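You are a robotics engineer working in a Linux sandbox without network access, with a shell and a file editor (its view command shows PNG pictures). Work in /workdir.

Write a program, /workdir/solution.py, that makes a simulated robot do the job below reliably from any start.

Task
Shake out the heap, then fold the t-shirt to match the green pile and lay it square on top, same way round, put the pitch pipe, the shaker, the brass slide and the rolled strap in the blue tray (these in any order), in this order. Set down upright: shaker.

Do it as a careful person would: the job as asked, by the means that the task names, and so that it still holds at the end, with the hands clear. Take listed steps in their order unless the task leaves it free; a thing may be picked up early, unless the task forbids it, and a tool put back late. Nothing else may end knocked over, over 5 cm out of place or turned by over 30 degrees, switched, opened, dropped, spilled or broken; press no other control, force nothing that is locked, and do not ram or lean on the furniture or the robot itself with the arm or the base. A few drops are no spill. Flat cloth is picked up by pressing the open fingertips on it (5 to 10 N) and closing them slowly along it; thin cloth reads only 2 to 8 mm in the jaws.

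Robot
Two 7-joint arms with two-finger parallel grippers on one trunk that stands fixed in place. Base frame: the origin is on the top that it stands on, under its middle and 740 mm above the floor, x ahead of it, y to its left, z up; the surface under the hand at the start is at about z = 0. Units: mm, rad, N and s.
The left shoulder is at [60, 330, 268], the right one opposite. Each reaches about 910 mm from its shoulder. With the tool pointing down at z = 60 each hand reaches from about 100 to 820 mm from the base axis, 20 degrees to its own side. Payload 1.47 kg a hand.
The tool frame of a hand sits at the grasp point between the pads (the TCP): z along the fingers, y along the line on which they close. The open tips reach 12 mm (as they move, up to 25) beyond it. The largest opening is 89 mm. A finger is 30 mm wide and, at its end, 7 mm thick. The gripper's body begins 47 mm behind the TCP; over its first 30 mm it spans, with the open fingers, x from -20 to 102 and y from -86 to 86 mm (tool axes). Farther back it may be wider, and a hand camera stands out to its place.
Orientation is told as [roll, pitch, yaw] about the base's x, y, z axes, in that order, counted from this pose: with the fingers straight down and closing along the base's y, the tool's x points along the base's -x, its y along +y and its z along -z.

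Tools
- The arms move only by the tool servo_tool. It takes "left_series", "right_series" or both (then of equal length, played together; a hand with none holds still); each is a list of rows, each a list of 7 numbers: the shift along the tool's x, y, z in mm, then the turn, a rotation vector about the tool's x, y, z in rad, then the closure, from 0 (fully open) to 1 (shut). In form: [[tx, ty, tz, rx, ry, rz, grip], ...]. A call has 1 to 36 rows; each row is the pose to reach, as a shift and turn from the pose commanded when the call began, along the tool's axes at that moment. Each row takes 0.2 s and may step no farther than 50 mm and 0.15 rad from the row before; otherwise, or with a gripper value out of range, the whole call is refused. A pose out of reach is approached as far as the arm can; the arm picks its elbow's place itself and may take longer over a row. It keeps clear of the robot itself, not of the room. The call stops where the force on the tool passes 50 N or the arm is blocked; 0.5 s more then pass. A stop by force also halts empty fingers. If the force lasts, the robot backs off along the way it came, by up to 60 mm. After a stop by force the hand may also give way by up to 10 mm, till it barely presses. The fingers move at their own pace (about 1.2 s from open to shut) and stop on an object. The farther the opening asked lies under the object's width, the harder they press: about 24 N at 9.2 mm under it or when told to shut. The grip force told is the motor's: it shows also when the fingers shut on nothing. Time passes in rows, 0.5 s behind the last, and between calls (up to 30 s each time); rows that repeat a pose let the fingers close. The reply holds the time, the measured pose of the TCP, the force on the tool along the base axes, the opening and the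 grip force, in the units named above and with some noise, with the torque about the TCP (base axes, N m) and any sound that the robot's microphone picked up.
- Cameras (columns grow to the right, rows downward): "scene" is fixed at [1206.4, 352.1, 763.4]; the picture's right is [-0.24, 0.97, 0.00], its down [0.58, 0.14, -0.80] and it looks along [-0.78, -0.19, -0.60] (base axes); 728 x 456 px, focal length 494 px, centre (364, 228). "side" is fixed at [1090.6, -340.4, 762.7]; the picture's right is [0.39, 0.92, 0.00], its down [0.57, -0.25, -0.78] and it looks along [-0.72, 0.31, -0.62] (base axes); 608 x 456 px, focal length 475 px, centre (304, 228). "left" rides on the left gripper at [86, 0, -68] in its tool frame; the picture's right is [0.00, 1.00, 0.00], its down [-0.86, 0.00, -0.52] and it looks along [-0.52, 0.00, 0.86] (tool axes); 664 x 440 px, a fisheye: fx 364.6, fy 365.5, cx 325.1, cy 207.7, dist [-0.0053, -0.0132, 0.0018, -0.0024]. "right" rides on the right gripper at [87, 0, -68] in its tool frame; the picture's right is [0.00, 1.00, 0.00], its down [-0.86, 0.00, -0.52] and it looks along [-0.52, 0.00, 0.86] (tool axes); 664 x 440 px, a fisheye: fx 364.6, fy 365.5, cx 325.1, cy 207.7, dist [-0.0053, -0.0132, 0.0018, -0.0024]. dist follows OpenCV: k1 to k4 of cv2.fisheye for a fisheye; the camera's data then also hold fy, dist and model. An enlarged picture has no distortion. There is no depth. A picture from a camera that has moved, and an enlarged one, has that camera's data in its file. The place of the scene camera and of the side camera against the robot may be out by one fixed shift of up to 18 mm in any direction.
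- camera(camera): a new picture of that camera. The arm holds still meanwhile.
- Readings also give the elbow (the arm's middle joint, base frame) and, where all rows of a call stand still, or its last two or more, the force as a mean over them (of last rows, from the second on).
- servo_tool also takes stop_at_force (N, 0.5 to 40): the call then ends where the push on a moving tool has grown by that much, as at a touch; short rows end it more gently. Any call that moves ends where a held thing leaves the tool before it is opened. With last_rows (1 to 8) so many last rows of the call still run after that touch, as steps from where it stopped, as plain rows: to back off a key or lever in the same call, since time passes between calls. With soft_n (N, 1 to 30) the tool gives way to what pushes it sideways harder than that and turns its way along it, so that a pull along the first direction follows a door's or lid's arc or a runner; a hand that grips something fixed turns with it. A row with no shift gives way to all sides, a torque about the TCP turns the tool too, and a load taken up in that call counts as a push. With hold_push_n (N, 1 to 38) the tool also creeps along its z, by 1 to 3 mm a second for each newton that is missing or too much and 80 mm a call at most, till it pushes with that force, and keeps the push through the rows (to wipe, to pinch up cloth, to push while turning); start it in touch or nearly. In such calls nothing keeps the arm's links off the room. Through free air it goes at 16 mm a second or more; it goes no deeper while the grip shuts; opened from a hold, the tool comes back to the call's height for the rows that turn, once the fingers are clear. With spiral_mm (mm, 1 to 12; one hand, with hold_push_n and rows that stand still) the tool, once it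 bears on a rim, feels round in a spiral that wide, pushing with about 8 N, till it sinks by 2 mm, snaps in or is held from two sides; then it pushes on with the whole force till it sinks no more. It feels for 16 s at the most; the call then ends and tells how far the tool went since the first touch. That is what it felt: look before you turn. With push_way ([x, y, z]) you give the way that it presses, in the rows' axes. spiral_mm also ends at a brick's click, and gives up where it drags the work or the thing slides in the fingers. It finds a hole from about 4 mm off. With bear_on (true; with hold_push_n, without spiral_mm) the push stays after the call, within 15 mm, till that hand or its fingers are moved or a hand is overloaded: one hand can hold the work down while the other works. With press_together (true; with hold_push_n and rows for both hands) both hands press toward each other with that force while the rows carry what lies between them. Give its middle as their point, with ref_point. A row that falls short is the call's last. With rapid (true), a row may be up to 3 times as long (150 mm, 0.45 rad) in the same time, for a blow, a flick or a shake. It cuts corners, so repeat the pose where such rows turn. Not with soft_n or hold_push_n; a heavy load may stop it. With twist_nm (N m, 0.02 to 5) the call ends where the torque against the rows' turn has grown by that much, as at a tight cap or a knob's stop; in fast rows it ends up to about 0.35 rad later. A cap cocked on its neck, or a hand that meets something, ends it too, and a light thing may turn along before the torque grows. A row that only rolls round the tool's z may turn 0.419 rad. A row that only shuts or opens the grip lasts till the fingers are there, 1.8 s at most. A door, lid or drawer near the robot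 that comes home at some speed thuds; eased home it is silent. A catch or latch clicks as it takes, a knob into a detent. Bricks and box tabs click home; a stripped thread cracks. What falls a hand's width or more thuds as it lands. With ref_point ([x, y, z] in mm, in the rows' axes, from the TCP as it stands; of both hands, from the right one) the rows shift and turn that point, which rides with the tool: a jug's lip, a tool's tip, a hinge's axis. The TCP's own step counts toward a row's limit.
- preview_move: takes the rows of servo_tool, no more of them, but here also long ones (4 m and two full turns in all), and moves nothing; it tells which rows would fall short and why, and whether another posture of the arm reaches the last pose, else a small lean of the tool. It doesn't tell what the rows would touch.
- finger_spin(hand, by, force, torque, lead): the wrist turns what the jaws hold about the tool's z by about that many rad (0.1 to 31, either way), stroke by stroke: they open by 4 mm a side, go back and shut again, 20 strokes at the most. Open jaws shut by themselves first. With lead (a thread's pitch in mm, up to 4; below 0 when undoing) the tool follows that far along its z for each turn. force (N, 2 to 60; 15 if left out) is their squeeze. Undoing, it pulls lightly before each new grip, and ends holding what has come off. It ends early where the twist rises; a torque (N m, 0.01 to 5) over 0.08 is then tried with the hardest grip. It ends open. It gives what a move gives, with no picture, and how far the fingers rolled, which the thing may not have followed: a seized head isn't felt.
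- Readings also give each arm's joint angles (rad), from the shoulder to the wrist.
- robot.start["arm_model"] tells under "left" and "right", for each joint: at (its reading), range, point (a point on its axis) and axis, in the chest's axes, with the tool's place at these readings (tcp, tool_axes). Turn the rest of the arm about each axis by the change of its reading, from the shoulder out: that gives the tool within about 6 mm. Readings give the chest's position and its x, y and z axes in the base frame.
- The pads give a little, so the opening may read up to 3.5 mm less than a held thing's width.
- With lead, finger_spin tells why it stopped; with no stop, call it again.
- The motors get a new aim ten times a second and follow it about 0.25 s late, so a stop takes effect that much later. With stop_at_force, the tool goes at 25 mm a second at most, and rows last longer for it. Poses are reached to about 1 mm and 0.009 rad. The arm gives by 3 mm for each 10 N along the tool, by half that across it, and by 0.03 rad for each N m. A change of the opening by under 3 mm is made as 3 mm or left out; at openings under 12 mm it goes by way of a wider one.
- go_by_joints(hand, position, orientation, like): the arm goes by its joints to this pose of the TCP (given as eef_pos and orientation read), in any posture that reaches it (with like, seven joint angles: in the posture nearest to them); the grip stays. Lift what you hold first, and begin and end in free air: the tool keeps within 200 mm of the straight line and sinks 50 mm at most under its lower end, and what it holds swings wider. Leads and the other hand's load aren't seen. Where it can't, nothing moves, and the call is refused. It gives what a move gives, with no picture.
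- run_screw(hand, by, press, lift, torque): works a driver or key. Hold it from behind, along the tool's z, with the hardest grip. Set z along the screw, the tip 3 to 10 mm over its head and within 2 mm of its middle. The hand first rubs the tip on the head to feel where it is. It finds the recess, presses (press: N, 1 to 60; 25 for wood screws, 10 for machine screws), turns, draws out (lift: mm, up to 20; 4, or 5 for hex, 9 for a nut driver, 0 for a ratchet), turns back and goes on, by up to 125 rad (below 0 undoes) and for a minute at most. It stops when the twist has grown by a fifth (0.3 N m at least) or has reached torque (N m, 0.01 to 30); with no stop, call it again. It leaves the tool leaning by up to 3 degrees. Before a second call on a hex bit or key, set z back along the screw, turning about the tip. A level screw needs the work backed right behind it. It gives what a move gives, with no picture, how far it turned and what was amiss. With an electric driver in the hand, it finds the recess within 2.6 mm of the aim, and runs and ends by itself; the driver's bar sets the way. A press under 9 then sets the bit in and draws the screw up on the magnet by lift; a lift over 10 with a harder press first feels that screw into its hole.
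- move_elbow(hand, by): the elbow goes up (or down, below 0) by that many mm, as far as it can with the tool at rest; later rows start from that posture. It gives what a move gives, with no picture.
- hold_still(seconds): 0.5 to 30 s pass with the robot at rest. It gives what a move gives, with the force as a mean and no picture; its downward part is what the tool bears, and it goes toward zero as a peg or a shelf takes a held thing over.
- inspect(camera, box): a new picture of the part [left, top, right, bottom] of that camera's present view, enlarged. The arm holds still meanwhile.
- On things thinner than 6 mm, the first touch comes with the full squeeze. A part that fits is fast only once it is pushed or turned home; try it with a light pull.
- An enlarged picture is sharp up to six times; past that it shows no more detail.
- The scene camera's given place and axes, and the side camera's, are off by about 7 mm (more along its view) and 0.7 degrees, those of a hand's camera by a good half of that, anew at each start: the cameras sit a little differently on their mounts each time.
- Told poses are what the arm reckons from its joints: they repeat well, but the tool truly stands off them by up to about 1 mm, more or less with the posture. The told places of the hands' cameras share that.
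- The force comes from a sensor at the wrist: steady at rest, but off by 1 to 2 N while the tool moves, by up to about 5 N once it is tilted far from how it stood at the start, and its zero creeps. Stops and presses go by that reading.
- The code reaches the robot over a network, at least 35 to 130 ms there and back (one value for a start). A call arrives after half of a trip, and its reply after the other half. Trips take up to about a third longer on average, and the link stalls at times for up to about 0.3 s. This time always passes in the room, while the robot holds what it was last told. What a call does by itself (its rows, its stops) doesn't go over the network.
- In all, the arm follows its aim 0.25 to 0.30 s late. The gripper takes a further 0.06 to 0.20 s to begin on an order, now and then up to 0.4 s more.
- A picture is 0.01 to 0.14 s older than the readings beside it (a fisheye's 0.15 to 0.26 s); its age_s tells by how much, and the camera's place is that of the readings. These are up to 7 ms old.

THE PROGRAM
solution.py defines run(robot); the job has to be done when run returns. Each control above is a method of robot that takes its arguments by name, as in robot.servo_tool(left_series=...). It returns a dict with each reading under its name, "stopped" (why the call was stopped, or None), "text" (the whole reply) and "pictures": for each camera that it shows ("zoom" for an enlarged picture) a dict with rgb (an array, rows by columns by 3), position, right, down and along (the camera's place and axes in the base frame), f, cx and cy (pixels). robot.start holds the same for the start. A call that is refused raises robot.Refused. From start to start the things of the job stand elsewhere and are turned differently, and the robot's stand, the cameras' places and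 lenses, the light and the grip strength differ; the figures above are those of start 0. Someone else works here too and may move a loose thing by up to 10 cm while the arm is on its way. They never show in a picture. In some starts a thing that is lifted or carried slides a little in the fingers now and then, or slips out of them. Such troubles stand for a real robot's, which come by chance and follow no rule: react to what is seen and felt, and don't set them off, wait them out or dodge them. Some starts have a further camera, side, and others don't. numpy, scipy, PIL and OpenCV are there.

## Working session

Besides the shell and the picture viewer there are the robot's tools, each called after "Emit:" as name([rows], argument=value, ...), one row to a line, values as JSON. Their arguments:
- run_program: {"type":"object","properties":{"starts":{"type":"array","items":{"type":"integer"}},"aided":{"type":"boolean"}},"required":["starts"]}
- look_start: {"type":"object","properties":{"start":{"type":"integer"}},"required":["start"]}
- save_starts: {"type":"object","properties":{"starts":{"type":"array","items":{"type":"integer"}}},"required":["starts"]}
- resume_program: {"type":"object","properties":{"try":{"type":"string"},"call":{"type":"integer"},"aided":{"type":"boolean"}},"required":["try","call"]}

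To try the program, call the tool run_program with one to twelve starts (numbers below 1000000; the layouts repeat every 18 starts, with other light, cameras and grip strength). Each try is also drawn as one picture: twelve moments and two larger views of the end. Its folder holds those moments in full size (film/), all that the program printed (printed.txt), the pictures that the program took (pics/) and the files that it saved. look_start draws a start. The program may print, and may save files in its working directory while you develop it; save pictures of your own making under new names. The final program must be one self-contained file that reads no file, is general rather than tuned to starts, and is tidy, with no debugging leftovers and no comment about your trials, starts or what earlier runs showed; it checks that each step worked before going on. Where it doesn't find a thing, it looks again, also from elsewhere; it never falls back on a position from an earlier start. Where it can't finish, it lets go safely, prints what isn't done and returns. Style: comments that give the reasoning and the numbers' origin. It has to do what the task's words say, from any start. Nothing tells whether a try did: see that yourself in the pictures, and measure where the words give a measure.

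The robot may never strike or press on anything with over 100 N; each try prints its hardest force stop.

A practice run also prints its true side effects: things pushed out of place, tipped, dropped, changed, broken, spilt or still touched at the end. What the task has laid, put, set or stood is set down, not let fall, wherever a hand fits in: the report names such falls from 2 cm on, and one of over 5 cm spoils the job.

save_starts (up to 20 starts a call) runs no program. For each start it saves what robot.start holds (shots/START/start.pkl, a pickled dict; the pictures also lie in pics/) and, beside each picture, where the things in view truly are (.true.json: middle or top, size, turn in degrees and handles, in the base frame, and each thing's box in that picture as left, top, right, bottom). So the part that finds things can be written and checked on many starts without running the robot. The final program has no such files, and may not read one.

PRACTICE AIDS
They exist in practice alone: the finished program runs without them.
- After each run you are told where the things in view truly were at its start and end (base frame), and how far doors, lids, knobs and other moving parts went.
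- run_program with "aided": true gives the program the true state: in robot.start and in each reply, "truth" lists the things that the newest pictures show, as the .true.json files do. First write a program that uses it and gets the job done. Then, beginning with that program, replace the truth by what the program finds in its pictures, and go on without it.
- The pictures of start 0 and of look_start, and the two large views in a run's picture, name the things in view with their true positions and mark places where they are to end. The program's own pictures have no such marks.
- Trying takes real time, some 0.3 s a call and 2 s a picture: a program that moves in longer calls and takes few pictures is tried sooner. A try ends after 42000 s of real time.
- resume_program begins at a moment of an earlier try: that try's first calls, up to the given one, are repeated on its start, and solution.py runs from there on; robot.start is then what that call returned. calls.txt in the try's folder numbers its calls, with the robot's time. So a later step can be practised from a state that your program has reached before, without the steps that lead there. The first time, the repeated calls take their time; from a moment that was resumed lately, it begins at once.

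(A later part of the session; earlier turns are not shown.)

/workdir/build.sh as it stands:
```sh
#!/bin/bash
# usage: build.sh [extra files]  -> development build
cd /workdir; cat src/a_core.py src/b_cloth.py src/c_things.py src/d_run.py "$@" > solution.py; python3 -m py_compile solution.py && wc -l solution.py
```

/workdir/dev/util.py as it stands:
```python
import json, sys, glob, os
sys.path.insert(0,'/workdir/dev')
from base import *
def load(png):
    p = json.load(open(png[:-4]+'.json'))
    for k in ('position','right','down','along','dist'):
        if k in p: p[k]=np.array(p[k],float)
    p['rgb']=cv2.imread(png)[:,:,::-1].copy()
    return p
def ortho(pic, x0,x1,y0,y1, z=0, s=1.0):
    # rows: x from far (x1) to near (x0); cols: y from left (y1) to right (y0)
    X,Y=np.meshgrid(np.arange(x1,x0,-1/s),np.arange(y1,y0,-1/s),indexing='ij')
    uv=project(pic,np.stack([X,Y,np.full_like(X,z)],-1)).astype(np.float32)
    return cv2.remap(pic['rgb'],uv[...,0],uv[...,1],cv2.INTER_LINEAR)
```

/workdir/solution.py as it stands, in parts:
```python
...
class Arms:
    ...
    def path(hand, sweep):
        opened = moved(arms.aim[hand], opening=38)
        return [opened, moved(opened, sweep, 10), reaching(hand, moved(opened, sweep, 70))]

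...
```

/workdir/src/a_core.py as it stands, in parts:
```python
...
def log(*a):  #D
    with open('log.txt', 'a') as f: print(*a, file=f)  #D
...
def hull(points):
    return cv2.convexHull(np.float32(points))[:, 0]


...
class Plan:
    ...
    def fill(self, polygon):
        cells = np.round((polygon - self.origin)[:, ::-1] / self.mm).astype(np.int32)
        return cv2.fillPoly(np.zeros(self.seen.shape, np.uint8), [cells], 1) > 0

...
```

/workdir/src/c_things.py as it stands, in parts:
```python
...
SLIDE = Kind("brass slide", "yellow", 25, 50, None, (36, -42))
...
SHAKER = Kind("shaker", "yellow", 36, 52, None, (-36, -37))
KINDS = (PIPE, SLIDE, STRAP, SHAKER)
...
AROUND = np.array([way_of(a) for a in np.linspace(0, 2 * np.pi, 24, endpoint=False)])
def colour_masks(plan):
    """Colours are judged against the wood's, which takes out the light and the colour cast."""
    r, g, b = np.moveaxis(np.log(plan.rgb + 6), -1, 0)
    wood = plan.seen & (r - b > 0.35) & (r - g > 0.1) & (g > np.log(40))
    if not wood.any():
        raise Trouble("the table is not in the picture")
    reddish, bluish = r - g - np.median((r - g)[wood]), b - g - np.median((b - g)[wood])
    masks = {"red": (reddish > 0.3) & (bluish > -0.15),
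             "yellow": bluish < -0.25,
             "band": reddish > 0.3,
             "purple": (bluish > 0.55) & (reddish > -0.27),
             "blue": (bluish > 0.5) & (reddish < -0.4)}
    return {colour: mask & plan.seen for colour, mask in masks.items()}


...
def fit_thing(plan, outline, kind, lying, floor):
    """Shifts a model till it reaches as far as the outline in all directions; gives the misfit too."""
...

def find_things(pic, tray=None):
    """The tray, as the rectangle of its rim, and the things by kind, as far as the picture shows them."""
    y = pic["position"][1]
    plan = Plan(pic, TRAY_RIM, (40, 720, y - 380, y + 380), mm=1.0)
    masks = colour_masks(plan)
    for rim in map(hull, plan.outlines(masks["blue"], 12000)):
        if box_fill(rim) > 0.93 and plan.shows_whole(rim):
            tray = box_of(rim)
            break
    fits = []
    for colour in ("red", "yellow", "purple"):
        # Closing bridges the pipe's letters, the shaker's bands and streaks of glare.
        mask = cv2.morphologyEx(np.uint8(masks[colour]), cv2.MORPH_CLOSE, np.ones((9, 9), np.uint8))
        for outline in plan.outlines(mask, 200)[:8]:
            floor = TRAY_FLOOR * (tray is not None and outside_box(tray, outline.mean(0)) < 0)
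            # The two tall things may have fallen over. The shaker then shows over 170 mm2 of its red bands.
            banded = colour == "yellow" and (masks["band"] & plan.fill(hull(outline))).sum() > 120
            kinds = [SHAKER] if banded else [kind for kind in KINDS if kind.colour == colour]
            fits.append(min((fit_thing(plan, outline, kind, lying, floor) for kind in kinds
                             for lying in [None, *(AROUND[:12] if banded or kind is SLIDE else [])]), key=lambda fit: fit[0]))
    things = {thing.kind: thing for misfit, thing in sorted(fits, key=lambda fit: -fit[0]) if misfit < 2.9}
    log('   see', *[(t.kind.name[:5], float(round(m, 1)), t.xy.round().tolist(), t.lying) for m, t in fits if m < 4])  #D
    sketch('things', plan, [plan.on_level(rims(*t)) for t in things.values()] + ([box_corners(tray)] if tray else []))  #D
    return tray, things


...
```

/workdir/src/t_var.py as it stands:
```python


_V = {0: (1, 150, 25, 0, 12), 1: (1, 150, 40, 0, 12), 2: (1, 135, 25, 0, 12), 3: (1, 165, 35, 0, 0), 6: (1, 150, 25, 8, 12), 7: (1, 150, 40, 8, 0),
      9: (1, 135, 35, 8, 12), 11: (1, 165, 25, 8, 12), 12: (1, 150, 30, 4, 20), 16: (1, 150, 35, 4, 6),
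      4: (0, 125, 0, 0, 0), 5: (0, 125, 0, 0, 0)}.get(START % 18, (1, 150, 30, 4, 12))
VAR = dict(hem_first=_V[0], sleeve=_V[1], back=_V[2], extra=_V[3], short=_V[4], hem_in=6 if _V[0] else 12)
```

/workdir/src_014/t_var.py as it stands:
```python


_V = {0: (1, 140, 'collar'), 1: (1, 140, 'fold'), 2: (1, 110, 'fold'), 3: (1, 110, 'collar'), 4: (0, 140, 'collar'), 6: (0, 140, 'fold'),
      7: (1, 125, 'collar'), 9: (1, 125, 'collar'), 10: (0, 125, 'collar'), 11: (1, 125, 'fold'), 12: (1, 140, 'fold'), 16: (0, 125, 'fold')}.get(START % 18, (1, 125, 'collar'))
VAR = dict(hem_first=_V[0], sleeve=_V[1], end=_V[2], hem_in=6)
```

View /workdir/viz/a.jpg

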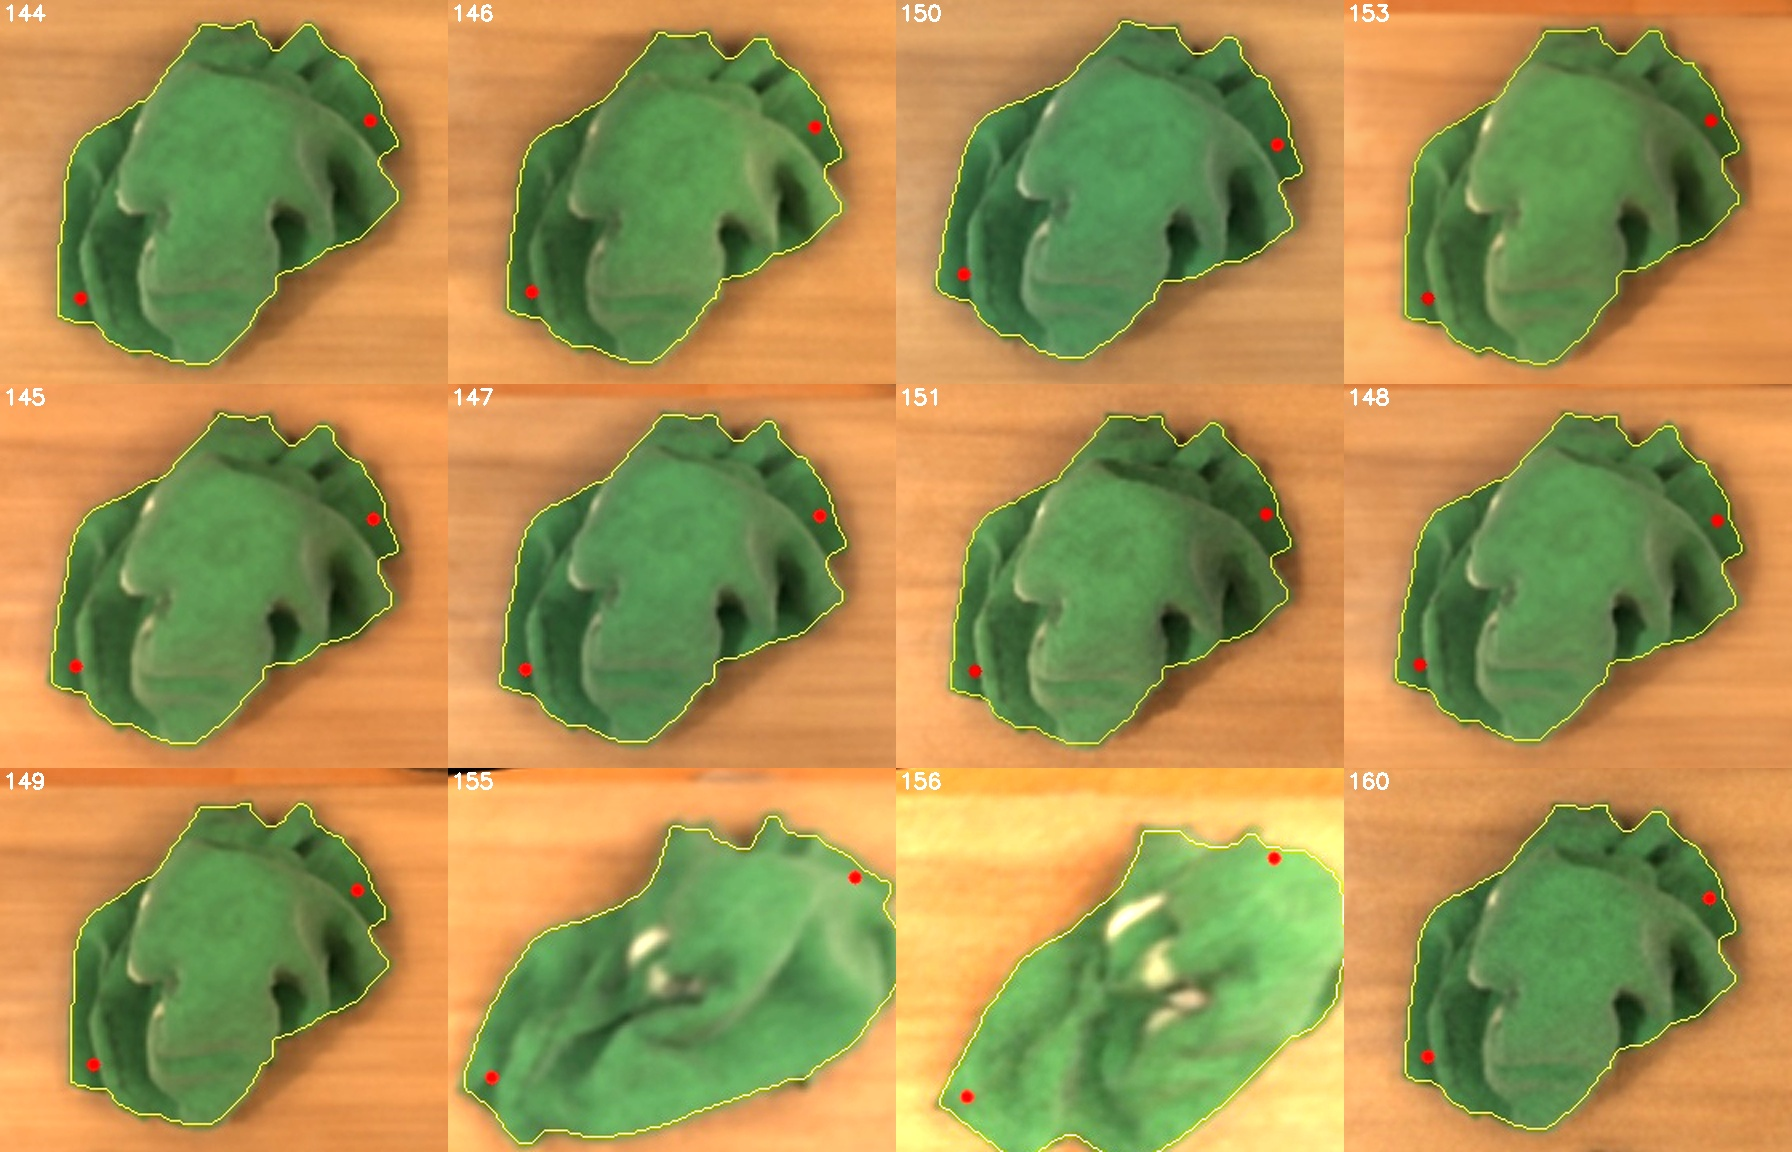

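```bash
cd /workdir && for d in runs/01[0-4]_start* runs/016_start*; do [ -f $d/log.txt ] || continue; grep -q "'stop_at_force': 2.5" $d/log.txt || continue; python3 - $d <<'EOF'
import sys,re
L=open(sys.argv[1]+'/log.txt').read().split('\n')
out=[]
for i,l in enumerate(L):
    if "'stop_at_force': 2.5" in l:
        w=lambda l:re.findall(r'w=([\d.]+)',l)
        pos=re.search(r'l:\[([^\]]+)\]',L[i-2]); f=re.findall(r'F\[([^\]]+)\]',L[i-2])
        row=re.search(r'row (\d+)',l)
        out.append(f"L@[{pos and pos[1]}] Fz={f[0].split(',')[2]} w={[w(L[k])[0] for k in (i-2,i-1,i,i+1)]} r={[w(L[k])[-1] for k in (i-2,i+1)]} row={row and row[1]}")
print(sys.argv[1][5:],int(sys.argv[1].split('start')[1])%18,' | '.join(out).replace("'",""))
EOF
done
```

```text
010_start0 0 L@[542.9, -268.8, 28.7] Fz= 2.4 w=[25.9, 1.4, 1.4, 1.4] r=[25.9, 2.5] row=13
010_start1 1 L@[514.6, -272.1, 28.7] Fz= 3.8 w=[25.6, 2.3, 2.3, 2.3] r=[25.6, 3.1] row=6
010_start10 10 L@[517.2, 91.6, 386.7] Fz= 0.0 w=[2.0, 2.0, 2.0, 2.0] r=[2.8, 2.8] row=5
010_start11 11 L@[553.1, -290.4, 29.8] Fz= 3.4 w=[26.4, 2.8, 2.8, 2.8] r=[26.4, 2.4] row=5
010_start12 12 L@[555.0, -291.7, 30.6] Fz= 2.1 w=[26.1, 3.6, 3.6, 3.6] r=[26.7, 2.6] row=5
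010_start16 16 L@[454.6, -394.7, 27.9] Fz= 2.5 w=[26.0, 2.5, 2.5, 2.5] r=[26.0, 1.9] row=11
010_start2 2 L@[499.3, -335.2, 30.5] Fz= 1.0 w=[25.6, 2.1, 2.1, 2.1] r=[26.0, 2.1] row=6
010_start3 3 L@[578.4, -152.4, 29.1] Fz= 1.4 w=[25.7, 2.0, 2.0, 2.0] r=[25.7, 2.6] row=12
010_start4 4 L@[566.9, -190.5, 29.0] Fz= 3.5 w=[26.1, 2.1, 1.5, 1.5] r=[26.1, 2.4] row=8
010_start5 5 L@[559.7, -287.7, 28.3] Fz= 2.9 w=[26.0, 1.6, 1.6, 1.6] r=[26.0, 2.0] row=13
010_start7 7 L@[512.4, 31.2, 30.6] Fz= 4.0 w=[25.7, 2.0, 2.0, 2.0] r=[26.5, 1.6] row=12
010_start9 9 L@[563.6, -285.8, 29.3] Fz= 3.1 w=[26.0, 2.4, 2.4, 2.4] r=[26.0, 1.5] row=14
014_start126 0 L@[546.8, -273.9, 28.8] Fz= 3.4 w=[3.7, 2.5, 2.5, 2.5] r=[3.7, 3.7] row=5
014_start127 1 L@[511.0, -276.1, 28.7] Fz= 3.4 w=[3.2, 2.8, 2.8, 2.8] r=[2.0, 2.0] row=7
014_start128 2 L@[494.4, -328.1, 28.7] Fz= 3.0 w=[3.3, 3.3, 3.3, 3.3] r=[2.0, 1.7] row=13
014_start129 3 L@[574.3, -158.4, 29.3] Fz= 4.1 w=[3.2, 2.9, 2.5, 2.5] r=[2.5, 2.1] row=13
014_start130 4 L@[565.5, -194.5, 28.6] Fz= 3.2 w=[2.0, 2.0, 2.0, 2.0] r=[2.5, 2.0] row=7
014_start132 6 L@[564.7, -295.2, 30.1] Fz= 4.3 w=[2.3, 2.0, 2.0, 2.0] r=[2.0, 2.0] row=12
014_start133 7 L@[494.7, 29.4, 28.3] Fz= 3.4 w=[2.4, 2.4, 2.0, 2.4] r=[2.4, 2.0] row=7
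014_start135 9 L@[560.1, -287.5, 29.2] Fz= 3.0 w=[2.0, 2.0, 2.0, 2.0] r=[2.4, 2.4] row=13
014_start136 10 L@[524.3, -315.3, 27.8] Fz= 3.3 w=[3.2, 3.2, 2.9, 2.9] r=[3.2, 3.2] row=12
014_start137 11 L@[551.8, -298.2, 28.8] Fz= 2.7 w=[3.2, 3.2, 2.0, 2.0] r=[4.3, 2.8] row=12
014_start138 12 L@[552.6, -291.8, 28.3] Fz= 3.0 w=[3.6, 3.6, 3.6, 3.6] r=[4.8, 3.1] row=12
014_start142 16 L@[454.5, -391.6, 28.7] Fz= 4.4 w=[3.0, 3.0, 3.0, 3.0] r=[1.9, 1.5] row=14
016_start144 0 L@[543.2, -269.2, 28.6] Fz= 4.4 w=[2.1, 2.1, 2.1, 2.1] r=[2.1, 1.6] row=13
016_start145 1 L@[507.5, -276.2, 26.9] Fz= 2.5 w=[3.2, 3.2, 2.6, 2.6] r=[1.9, 1.9] row=7
016_start146 2 L@[491.5, -329.9, 28.3] Fz= 3.0 w=[2.5, 1.9, 1.9, 1.9] r=[1.9, 1.6] row=13
016_start147 3 L@[574.3, -156.6, 29.1] Fz= 2.1 w=[3.2, 2.7, 1.5, 0.0] r=[2.4, 2.4] row=13
016_start148 4 L@[568.8, -195.9, 28.5] Fz= 2.6 w=[4.1, 3.0, 3.0, 3.0] r=[2.2, 2.2] row=6
016_start149 5 L@[563.8, -291.4, 30.1] Fz= 3.3 w=[2.5, 2.5, 2.5, 2.5] r=[3.1, 2.8] row=6
016_start150 6 L@[561.2, -292.1, 28.9] Fz= 3.0 w=[2.0, 2.0, 2.0, 2.0] r=[2.0, 1.6] row=14
016_start151 7 L@[502.5, 28.7, 28.5] Fz= 4.6 w=[3.6, 3.2, 0.0, 0.0] r=[2.0, 2.0] row=12
016_start153 9 L@[564.6, -285.1, 29.0] Fz= 3.7 w=[2.1, 2.1, 2.1, 2.1] r=[2.1, 2.1] row=14
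016_start155 11 L@[553.4, -303.9, 30.7] Fz= 3.1 w=[3.2, 2.7, 2.7, 2.7] r=[2.0, 2.0] row=6
016_start156 12 L@[549.9, -306.1, 30.0] Fz= 3.4 w=[3.2, 3.2, 3.2, 3.2] r=[2.8, 2.4] row=5
016_start160 16 L@[455.7, -395.7, 29.0] Fz= 2.0 w=[3.2, 2.4, 2.4, 2.4] r=[2.9, 2.9] row=11
```

```bash
cd /workdir && cat > /tmp/v.py <<'EOF'
import cv2,numpy as np,glob,re
ims=[]
for s in (144,146,150,153,145,148,149,155,156,160):
    f=sorted(glob.glob(f'/workdir/runs/016_start{s}/k*_spread.jpg'))[0]
    im=cv2.imread(f); g=np.uint8(im[...,1].astype(int)>im[...,2].astype(int)*1.1+5); g=cv2.morphologyEx(g,cv2.MORPH_OPEN,np.ones((9,9)))
    x,y,w,h=cv2.boundingRect(max(cv2.findContours(g,0,1)[0],key=cv2.contourArea)); cy,cx=y+h//2,x+min(w,460)//2
    im=cv2.copyMakeBorder(im,300,300,300,300,0)[cy+300-240:cy+300+240,cx+300-250:cx+300+250]
    im=cv2.resize(np.clip(im*(150/max(60,np.median(im[200:280,210:290,1]))),0,255).astype(np.uint8),None,fx=.75,fy=.75,interpolation=cv2.INTER_AREA)
    cv2.putText(im,str(s),(3,20),0,0.7,(255,255,255),2); ims.append(im)
cv2.imwrite('/workdir/viz/a.jpg',np.vstack([np.hstack(ims[i:i+5]) for i in (0,5)]))
EOF
python3 /tmp/v.py
```

```text
(no output)
```

View /workdir/viz/a.jpg

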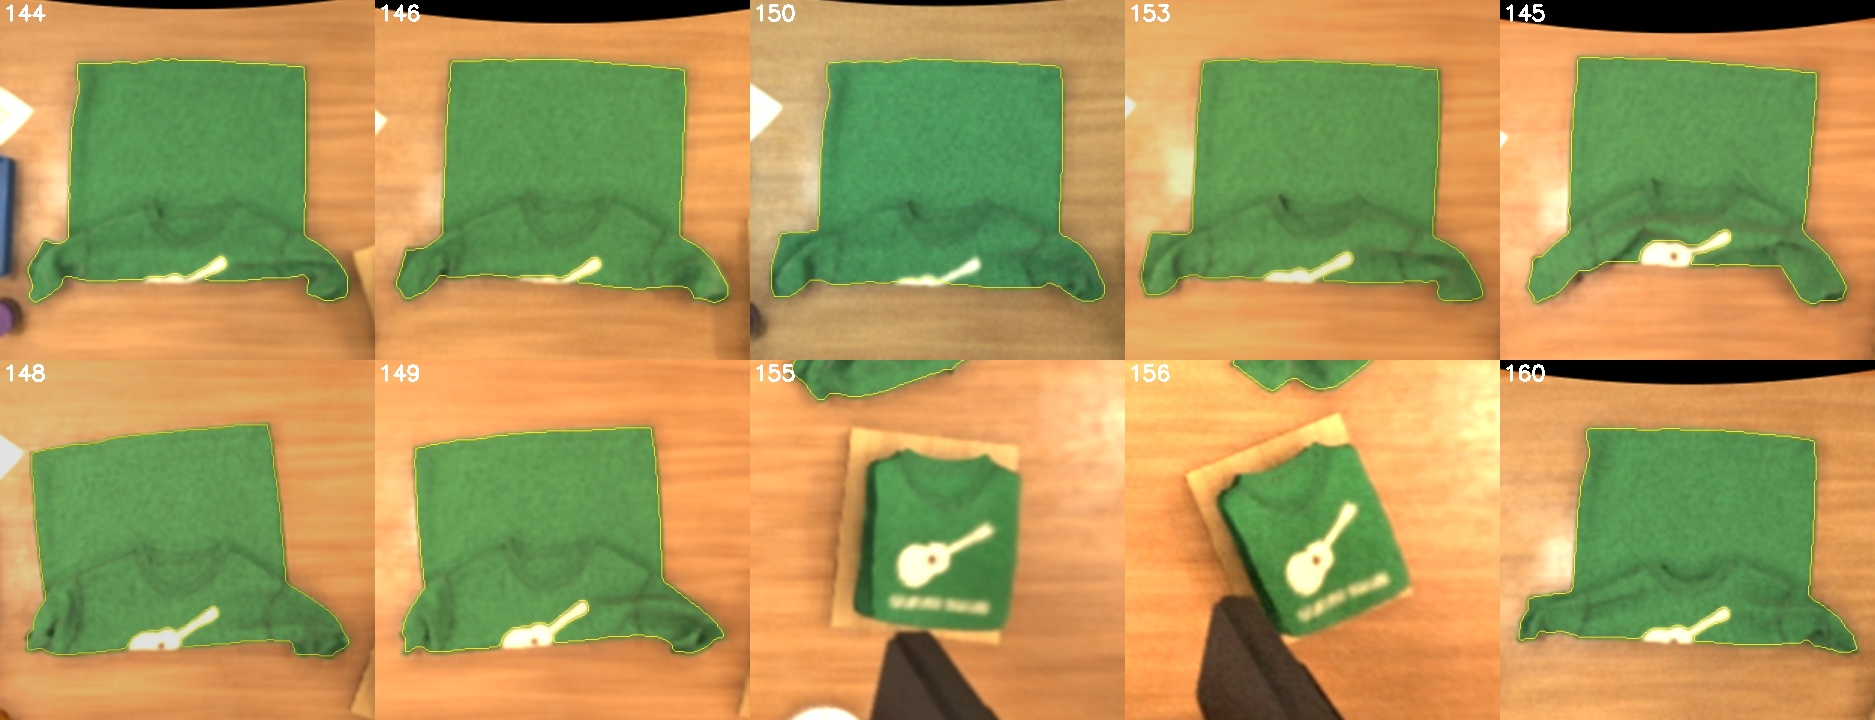

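```bash
cd /workdir && grep -h -E "out of reach" runs/01[56]_start*/log.txt | sed -E 's/F\[[^]]*\]//g; s/dt=[0-9.]+ wall=[0-9]+//; s/approached as far as the arm can//' | cut -c1-260; echo; grep -H -E "e=(9|[1-9][0-9]+) " runs/016_start*/log.txt | grep -v stop_at_force | sed -E 's/F\[[^]]*\]//g; s/dt=[0-9.]+ wall=[0-9]+//' | cut -c10-200 | head -20; grep -A30 BODY runs/016_start145/log.txt | sed -E 's/F\[[^]]*\]//g; s/dt=[0-9.]+ wall=[0-9]+//' | grep rapid | cut -c1-150; awk '/LEFT OUT/{exit} /grasp shaker/{f=1} f' runs/016_start151/log.txt | grep -E "see|set|grasp" | cut -c1-220
```

```text
  t=110.4  n=6 {'rapid': True} l:[375.6, 220.9, 163.5] e=38  w=25.6 r:[331.6, -579.1, 379.9] e=2  w=89.0 left hand out of reach, : row 6 (row 6: the arm would meet the robot's body; short by 38.0 mm and 0.0 rad)
  t=111.2  n=5  l:[375.6, 220.9, 163.4] e=138  w=25.6 left hand out of reach, : row 1 (row 1: the arm would meet the robot's body; short by 36.0 mm and 0.0 rad)
  t=267.6  n=5 {'stop_at_force': 6} l:[236.6, 297.8, 32.9] e=4  w=69.2 left hand out of reach, : row 5 (row 5: the arm would meet the robot's body; short by 3.0 mm and 0.0 rad)

start145/log.txt:  t=110.4  n=6 {'rapid': True} l:[375.6, 220.9, 163.5] e=38  w=25.6 r:[331.6, -579.1, 379.9] e=2  w=89.0 left hand out of reach, approached as far as the arm can: row 6 (row 
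start145/log.txt:  t=111.2  n=5  l:[375.6, 220.9, 163.4] e=138  w=25.6 left hand out of reach, approached as far as the arm can: row 1 (row 1: the arm would meet the robot's body; short by 36
start149/log.txt:  t=275.4  n=10  l:[396.2, 376.5, 94.9] e=25  w=0.0 stopped in row 9 (left hand): the held thing left the tool; the commanded pose is now the measured one
start149/log.txt:  t=290.1  n=20  l:[390.7, 216.2, 78.4] e=233  w=5.6 stopped in row 9 (left hand): the held thing left the tool; the commanded pose is now the measured one
  t=85.5  n=7 {'rapid': True} l:[636.8, 192.6, 125.5] e=2  w=25.6 r:[331.7, -579.6, 379.9] e=2  w=89.0
  t=98.6  n=8 {'rapid': True} l:[330.8, 579.6, 379.8] e=1  w=89.0 r:[638.6, -103.0, 124.8] e=2  w=25.9
  t=107.9  n=9 {'rapid': True} l:[367.7, 40.1, 541.1] e=1  w=89.0 r:[331.4, -579.3, 380.1] e=2  w=89.0
  t=110.4  n=6 {'rapid': True} l:[375.6, 220.9, 163.5] e=38  w=25.6 r:[331.6, -579.1, 379.9] e=2  w=89.0 left hand out of reach, approached as far as 
  t=115.9  n=5 {'rapid': True} l:[307.1, 396.3, 355.3] e=1  w=88.3 r:[331.7, -579.8, 380.0] e=2  w=89.0
  t=117.5  n=3 {'rapid': True} l:[258.6, 407.7, 146.4] e=1  w=41.9
grasp shaker 4.9 [1. 0.] 0 59.6
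   set shaker True -0.41596679687499716
   see ('rolle', 0.8, [361.0, 705.0], None)
   see ('pitch', 0.6, [430.0, 700.0], None) ('brass', 1.4, [429.0, 638.0], None) ('rolle', 1.3, [358.0, 710.0], None)
   see ('pitch', 0.4, [432.0, 696.0], None) ('brass', 2.4, [431.0, 632.0], None)
   see ('rolle', 2.0, [359.0, 707.0], None)
   see ('rolle', 0.6, [362.0, 705.0], None)
```

```bash
cd /workdir && cat > /tmp/v.py <<'EOF'
import sys; sys.path.insert(0,'/workdir/dev')
from util import *
G={}; import os; os.chdir('/tmp'); exec(open('/workdir/solution.py').read(),G)
ims=[]
for f in sorted(glob.glob('/workdir/runs/016_start151/pics/*_left.png'))[-5:]:
    pic=load(f); c=(395,676)
    full=G['Plan'](pic,36,(40,720,pic['position'][1]-380,pic['position'][1]+380),mm=1.0)
    m=G['colour_masks'](full)
    o=np.round(np.array([c[0]-100,c[1]-100])-full.origin).astype(int); o=np.maximum(o,0)
    sl=(slice(o[0],o[0]+200),slice(o[1],o[1]+200))
    rgb=np.uint8(np.clip(full.rgb[sl][:,:,::-1],0,255)); mk=np.zeros_like(rgb)
    mk[m['yellow'][sl]]=(0,255,255); mk[m['band'][sl]]=(0,0,255); mk[m['purple'][sl]]=(200,0,200); mk[m['blue'][sl]]=(255,0,0)
    ims.append(cv2.resize(np.vstack([rgb[::-1,::-1],mk[::-1,::-1]]),None,fx=1.6,fy=1.6)); print(f,pic['position'])
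cv2.imwrite('/workdir/viz/sh.jpg',np.hstack(ims))
EOF
python3 /tmp/v.py
```

```text
/workdir/runs/016_start151/pics/110_left.png [352.8 640.2 450.7]
/workdir/runs/016_start151/pics/113_left.png [293.7 810.  450.6]
/workdir/runs/016_start151/pics/115_left.png [293.7 449.7 450.4]
/workdir/runs/016_start151/pics/117_left.png [261.7 640.2 400.8]
/workdir/runs/016_start151/pics/119_left.png [392.2 640.1 621.4]
```

View /workdir/viz/sh.jpg

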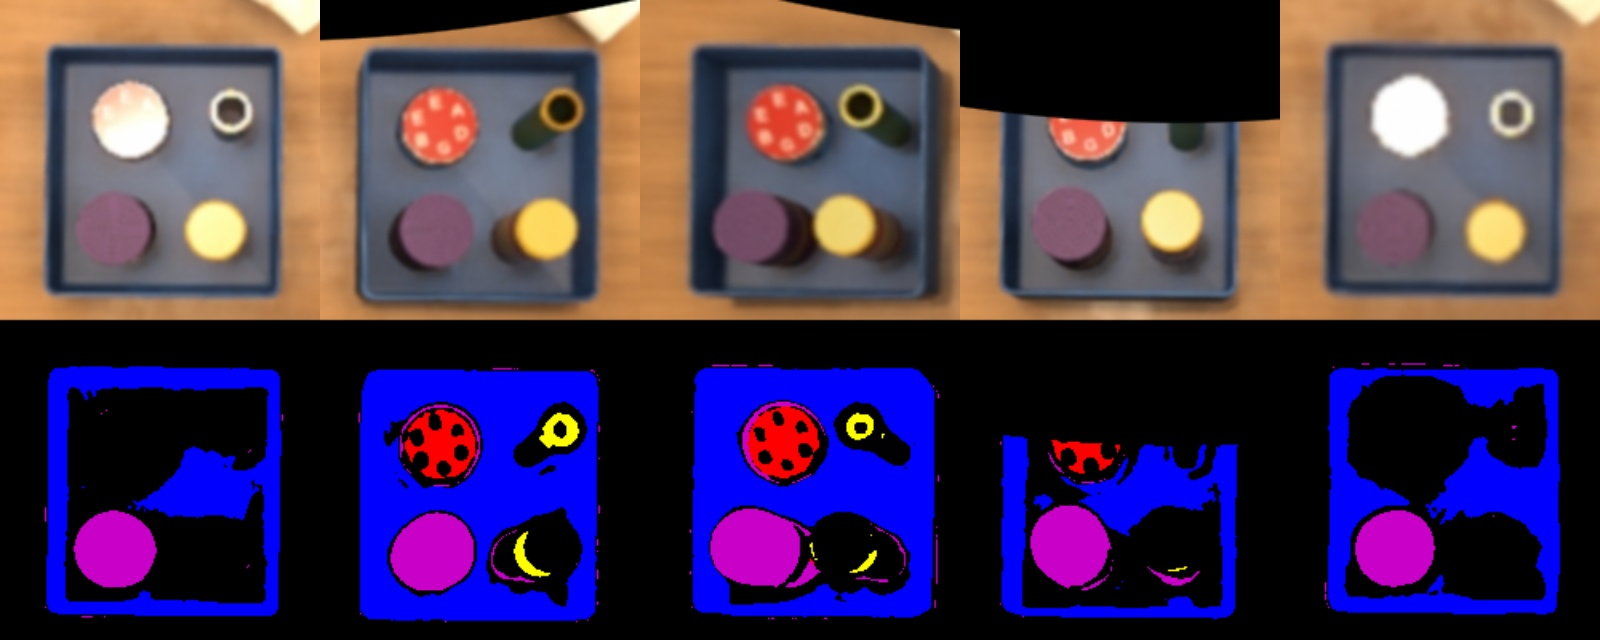

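```bash
cd /workdir && cp solution.py /tmp/old_sol.py && python3 - <<'EOF'
s=open('src/c_things.py').read()
a='''             "yellow": bluish < -0.25,
'''
b='''             # In strong light, yellow turns pale: then it is less red than the wood, rather than less blue.
             "yellow": (bluish + np.minimum(reddish, 0) < -0.25) & (r > g - 0.03),
'''
assert a in s; open('src/c_things.py','w').write(s.replace(a,b))
EOF
./build.sh src/t_var.py; cat > /tmp/v.py <<'EOF'
import sys; sys.path.insert(0,'/workdir/dev')
from util import *
import os, signal, collections; os.chdir('/tmp')
from multiprocessing import Pool
def mk(p):
    G={}; exec(open(p).read(),G); G['log']=lambda *a:None; G['sketch']=lambda *a:None; signal.setitimer(signal.ITIMER_VIRTUAL,0); return G
A,B=mk('/tmp/old_sol.py'),mk('/workdir/solution.py')
def one(f):
    pic=load(f)
    if pic['position'][2]<380 or pic['position'][1]<60 or 'dist' not in pic: return None
    try: (ta,a),(tb,b)=A['find_things'](pic),B['find_things'](pic)
    except Exception as e: return None
    if ta is None: return None
    return f,{k.name:(t.xy.round(),t.lying is not None) for k,t in a.items()},{k.name:(t.xy.round(),t.lying is not None) for k,t in b.items()}
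fs=[f for d in sorted(glob.glob('/workdir/runs/01[2346]_start*')) for f in sorted(glob.glob(d+'/pics/*_left.png'))[-16:]]
with Pool(4) as p: R=[r for r in p.map(one,fs) if r]
print(len(R)); c=collections.Counter()
for f,a,b in R:
    for k in set(a)|set(b):
        c[k,k in a,k in b]+=1
        if k not in a or k not in b or np.abs(a[k][0]-b[k][0]).max()>3 or a[k][1]!=b[k][1]: print(f[14:].replace('/pics',''),k,a.get(k),b.get(k))
print(sorted(c.items()))
EOF
nproc; timeout 570 python3 /tmp/v.py
```

```text
1345 solution.py
2
348
012_start18/097_left.png brass slide (array([413., 389.]), False) None
012_start18/097_left.png shaker None (array([413., 391.]), False)
012_start18/104_left.png brass slide (array([414., 392.]), False) None
012_start18/104_left.png shaker None (array([415., 392.]), False)
012_start19/151_left.png shaker None (array([364., 383.]), False)
012_start20/043_left.png brass slide None (array([437., 226.]), False)
012_start20/087_left.png shaker None (array([364., 231.]), False)
012_start20/091_left.png shaker None (array([364., 227.]), False)
012_start20/094_left.png shaker None (array([366., 231.]), False)
012_start20/094_left.png brass slide (array([361., 227.]), False) None
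012_start24/006_left.png brass slide None (array([318., 390.]), False)
012_start25/126_left.png brass slide None (array([423., 645.]), False)
012_start25/145_left.png shaker None (array([353., 642.]), False)
012_start25/147_left.png brass slide None (array([423., 644.]), False)
012_start25/149_left.png shaker None (array([351., 636.]), False)
012_start25/152_left.png brass slide (array([352., 640.]), False) None
012_start25/152_left.png shaker None (array([354., 642.]), False)
012_start27/113_left.png shaker None (array([418., 255.]), False)
012_start27/118_left.png brass slide None (array([494., 249.]), False)
012_start27/120_left.png shaker None (array([420., 256.]), False)
012_start27/120_left.png brass slide (array([417., 253.]), False) None
012_start29/119_left.png brass slide None (array([412., 291.]), False)
012_start34/060_left.png brass slide None (array([386., 138.]), False)
012_start34/065_left.png brass slide None (array([387., 137.]), False)
012_start34/082_left.png shaker None (array([314., 154.]), False)
012_start34/082_left.png brass slide (array([313., 153.]), False) (array([386., 139.]), False)
012_start34/089_left.png shaker None (array([316., 154.]), False)
012_start34/089_left.png brass slide (array([315., 154.]), False) None
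012_start34/113_left.png brass slide None (array([386., 138.]), False)
012_start37/135_left.png shaker None (array([367., 381.]), False)
012_start37/138_left.png brass slide None (array([440., 380.]), False)
012_start37/142_left.png shaker None (array([368., 382.]), False)
012_start40/065_left.png brass slide None (array([476., 460.]), False)
012_start40/108_left.png shaker None (array([406., 464.]), False)
012_start52/083_left.png shaker None (array([312., 153.]), False)
012_start52/090_left.png shaker None (array([314., 150.]), False)
012_start52/121_left.png brass slide (array([315., 151.]), False) None
012_start52/121_left.png shaker None (array([315., 152.]), False)
013_start109/008_left.png brass slide None (array([264., 401.]), False)
013_start110/008_left.png brass slide None (array([260., 270.]), False)
013_start112/019_left.png brass slide None (array([305., 521.]), False)
013_start115/008_left.png brass slide None (array([257., 648.]), False)
013_start117/008_left.png brass slide None (array([334., 305.]), False)
014_start126/270_left.png brass slide None (array([497., 386.]), False)
014_start126/272_left.png brass slide (array([498., 387.]), False) None
014_start127/008_left.png brass slide None (array([257., 405.]), False)
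014_start128/231_left.png shaker None (array([364., 234.]), False)
014_start128/275_left.png brass slide (array([364., 232.]), False) None
014_start128/275_left.png shaker None (array([364., 234.]), False)
014_start133/236_left.png brass slide (array([426., 650.]), False) None
014_start133/255_left.png brass slide None (array([427., 649.]), False)
014_start135/225_left.png shaker None (array([428., 252.]), False)
014_start135/225_left.png brass slide (array([425., 248.]), False) None
014_start136/205_left.png shaker None (array([407., 280.]), False)
014_start137/239_left.png shaker None (array([414., 292.]), False)
014_start137/239_left.png brass slide (array([410., 289.]), False) None
016_start144/181_left.png brass slide None (array([484., 393.]), False)
016_start144/196_left.png brass slide None (array([485., 393.]), False)
016_start144/218_left.png brass slide None (array([411., 394.]), False)
016_start145/172_left.png brass slide None (array([362., 372.]), False)
016_start146/219_left.png shaker None (array([369., 233.]), False)
016_start146/244_left.png shaker None (array([369., 233.]), False)
016_start146/244_left.png brass slide (array([368., 232.]), False) (array([442., 231.]), False)
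016_start147/114_left.png shaker None (array([405., 454.]), False)
016_start148/214_left.png shaker None (array([407., 460.]), False)
016_start149/271_left.png brass slide None (array([490., 391.]), False)
016_start149/288_left.png brass slide None (array([487., 389.]), False)
016_start149/307_left.png brass slide (array([415., 384.]), False) None
016_start149/307_left.png shaker None (array([417., 389.]), False)
016_start150/233_left.png brass slide None (array([421., 390.]), False)
016_start151/113_left.png shaker None (array([348., 643.]), False)
016_start151/115_left.png shaker None (array([350., 638.]), False)
016_start151/119_left.png brass slide None (array([351., 641.]), False)
016_start153/229_left.png shaker None (array([423., 259.]), False)
016_start153/284_left.png shaker None (array([424., 258.]), False)
016_start155/236_left.png shaker None (array([408., 294.]), False)
016_start155/269_left.png shaker None (array([409., 296.]), False)
016_start156/187_left.png brass slide None (array([486., 309.]), False)
016_start156/218_left.png brass slide None (array([486., 309.]), False)
016_start156/230_left.png brass slide None (array([487., 308.]), False)
016_start156/261_left.png brass slide None (array([487., 308.]), False)
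016_start156/261_left.png shaker None (array([411., 312.]), False)
016_start160/167_left.png brass slide None (array([384., 140.]), False)
016_start160/198_left.png brass slide None (array([384., 142.]), False)
016_start160/232_left.png brass slide None (array([383., 140.]), False)
[(('brass slide', False, True), 34), (('brass slide', True, False), 13), (('brass slide', True, True), 140), (('pitch pipe', True, True), 253), (('rolled strap', True, True), 336), (('shaker', False, True), 36), (('shaker', True, True), 288)]
```

```bash
cd /workdir && cat > /tmp/v2.py <<'EOF'
exec(open('/tmp/v.py').read().split("def one(f):")[0])
def one(f):
    pic=load(f)
    if pic['position'][2]<380 or pic['position'][1]<60 or 'dist' not in pic: return None
    try: tb,b=B['find_things'](pic)
    except Exception as e: return None
    if tb is None: return None
    out=[]; med=np.median(pic['rgb'][100:300,150:500,1])
    for k,t in b.items():
        if k.colour=='yellow' and t.lying is None:
            u,v=np.round(B['project'](pic,np.r_[t.xy,t.floor+k.height])).astype(int)
            px=pic['rgb'][v-1:v+2,u-1:u+2].reshape(-1,3).mean(0)
            slot=min(B['KINDS'],key=lambda q:np.linalg.norm(B['from_box'](tb,*q.slot)-t.xy)).name if t.floor else 'table'
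            out.append((k.name,slot,px[1]/med,px.round(),f[14:]))
    return out
fs=[f for d in sorted(glob.glob('/workdir/runs/01[2346]_start*')) for f in sorted(glob.glob(d+'/pics/*_left.png'))[-16:]]
with Pool(2) as p: R=[x for r in p.map(one,fs) if r for x in r]
by=collections.defaultdict(list)
for r in R: by[r[:2]].append(r)
for k,v in by.items():
    print(k,len(v),np.percentile([r[2] for r in v],[0,5,50,95,100]).round(2))
    if len(v)<8:
        for r in v: print('    ',r[2:])
EOF
timeout 570 python3 /tmp/v2.py
```

```text
('brass slide', 'table') 78 [0.05 0.19 0.32 0.53 0.61]
('shaker', 'table') 223 [0.73 0.81 1.03 1.56 1.82]
('brass slide', 'brass slide') 91 [0.09 0.14 0.2  0.35 0.53]
('shaker', 'shaker') 91 [1.39 1.53 1.66 1.85 1.95]
('brass slide', 'shaker') 5 [1.77 1.77 1.86 1.89 1.89]
     (1.8888888888888888, array([241., 191., 101.]), '012_start29/pics/119_left.png')
     (1.76775956284153, array([255., 216., 121.]), '016_start144/pics/218_left.png')
     (1.8639846743295019, array([255., 216., 128.]), '016_start145/pics/172_left.png')
     (1.88515406162465, array([236., 224., 132.]), '016_start150/pics/233_left.png')
     (1.7804024496937882, array([255., 226., 125.]), '016_start151/pics/119_left.png')
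```

```bash
cd /workdir && python3 - <<'EOF'
s=open('src/c_things.py').read()
def rep(a,b,n=1):
    global s
    assert s.count(a)==n,(a,s.count(a))
    s=s.replace(a,b)
rep('''             "band": reddish > 0.3,
''','''             "band": reddish > 0.3,
             "dark": g < np.median(g[wood]) - 0.3,
''')
rep('''def find_things(pic, tray=None):''','''def models(colour, masks, patch):
    """The kinds and attitudes that a patch of that colour may show."""
    if colour != "yellow":
        return [(kind, None) for kind in KINDS if kind.colour == colour]
    # The yellow things are tall and may have fallen over. The shaker then shows over 170 mm2 of its red bands.
    if masks["band"][patch].sum() > 120:
        return [(SHAKER, lying) for lying in (None, *AROUND[:12])]
    # A slide that stands shows its dark bore.
    standing = (SHAKER, SLIDE) if masks["dark"][patch].sum() > 40 else (SHAKER,)
    return [(kind, None) for kind in standing] + [(SLIDE, lying) for lying in AROUND[:12]]


def find_things(pic, tray=None):''')
rep('''            # The two tall things may have fallen over. The shaker then shows over 170 mm2 of its red bands.
            banded = colour == "yellow" and (masks["band"] & plan.fill(hull(outline))).sum() > 120
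            kinds = [SHAKER] if banded else [kind for kind in KINDS if kind.colour == colour]
            fits.append(min((fit_thing(plan, outline, kind, lying, floor) for kind in kinds
                             for lying in [None, *(AROUND[:12] if banded or kind is SLIDE else [])]), key=lambda fit: fit[0]))
''','''            fits.append(min((fit_thing(plan, outline, *model, floor) for model in models(colour, masks, plan.fill(hull(outline)))),
                            key=lambda fit: fit[0]))
''')
open('src/c_things.py','w').write(s)
EOF
./build.sh src/t_var.py; timeout 500 python3 /tmp/v2.py; grep -H HOLD runs/016_start*/log.txt | cut -c10-; ONLY=near PER=2 python3 dev/stages.py 016 viz/a.jpg 146 160 148 149; ls runs/016_start146/pics | grep -E "scene|zoom" | grep png
```

```text
1355 solution.py
('brass slide', 'table') 78 [0.05 0.19 0.32 0.53 0.61]
('shaker', 'table') 223 [0.73 0.81 1.03 1.56 1.82]
('brass slide', 'brass slide') 91 [0.09 0.14 0.2  0.35 0.53]
('shaker', 'shaker') 92 [1.39 1.54 1.66 1.85 1.95]
start144/log.txt:HOLD 0.04 (-1, 0.15, 0) 0.06 (-1, 0.15, 0)
start144/log.txt:HOLD 0.14 (1, 0.45, 0) 0.04 (-1, 0.15, 0)
start146/log.txt:HOLD 0.04 (-1, 0.15, 0) 0.04 (-1, 0.15, 0)
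start146/log.txt:HOLD 0.53 (-1, 0.42, -0.4) 0.04 (-1, 0.15, 0)
start148/log.txt:HOLD 0.04 (-1, 0.15, 0) 0.25 (-1, 0.3, 0)
start148/log.txt:HOLD 0.04 (-1, 0.15, 0) 0.16 (-1, 0.15, 0)
start149/log.txt:HOLD 0.04 (-1, 0.15, 0) 0.04 (-1, 0.15, 0)
start149/log.txt:HOLD 0.04 (-1, 0.15, 0) 0.04 (-1, 0.15, 0)
start150/log.txt:HOLD 0.04 (-1, 0.15, 0) 0.04 (-1, 0.15, 0)
start150/log.txt:HOLD 0.13 (-1, 0.42, 0) 0.04 (-1, 0.15, 0)
start153/log.txt:HOLD 0.04 (-1, 0.15, 0) 0.04 (-1, 0.15, 0)
start153/log.txt:HOLD 0.04 (-1, 0.15, 0) 0.04 (-1, 0.15, 0)
start155/log.txt:HOLD 0.04 (-1, 0.15, 0) 0.04 (-1, 0.15, 0)
start155/log.txt:HOLD 0.13 (-1, 0.42, 0) 0.04 (-1, 0.15, 0)
start156/log.txt:HOLD 0.04 (-1, 0.15, 0) 0.04 (-1, 0.15, 0)
start156/log.txt:HOLD 0.63 (1, 0.78, -0.4) 0.04 (-1, 0.15, 0)
start160/log.txt:HOLD 0.04 (-1, 0.15, 0) 0.54 (1, 0.45, 0.4)
start160/log.txt:HOLD 0.23 (1, 0.78, 0) 0.04 (-1, 0.15, 0)
000_scene.png
038_scene.png
119_scene.png
163_scene.png
167_zoom.png
```

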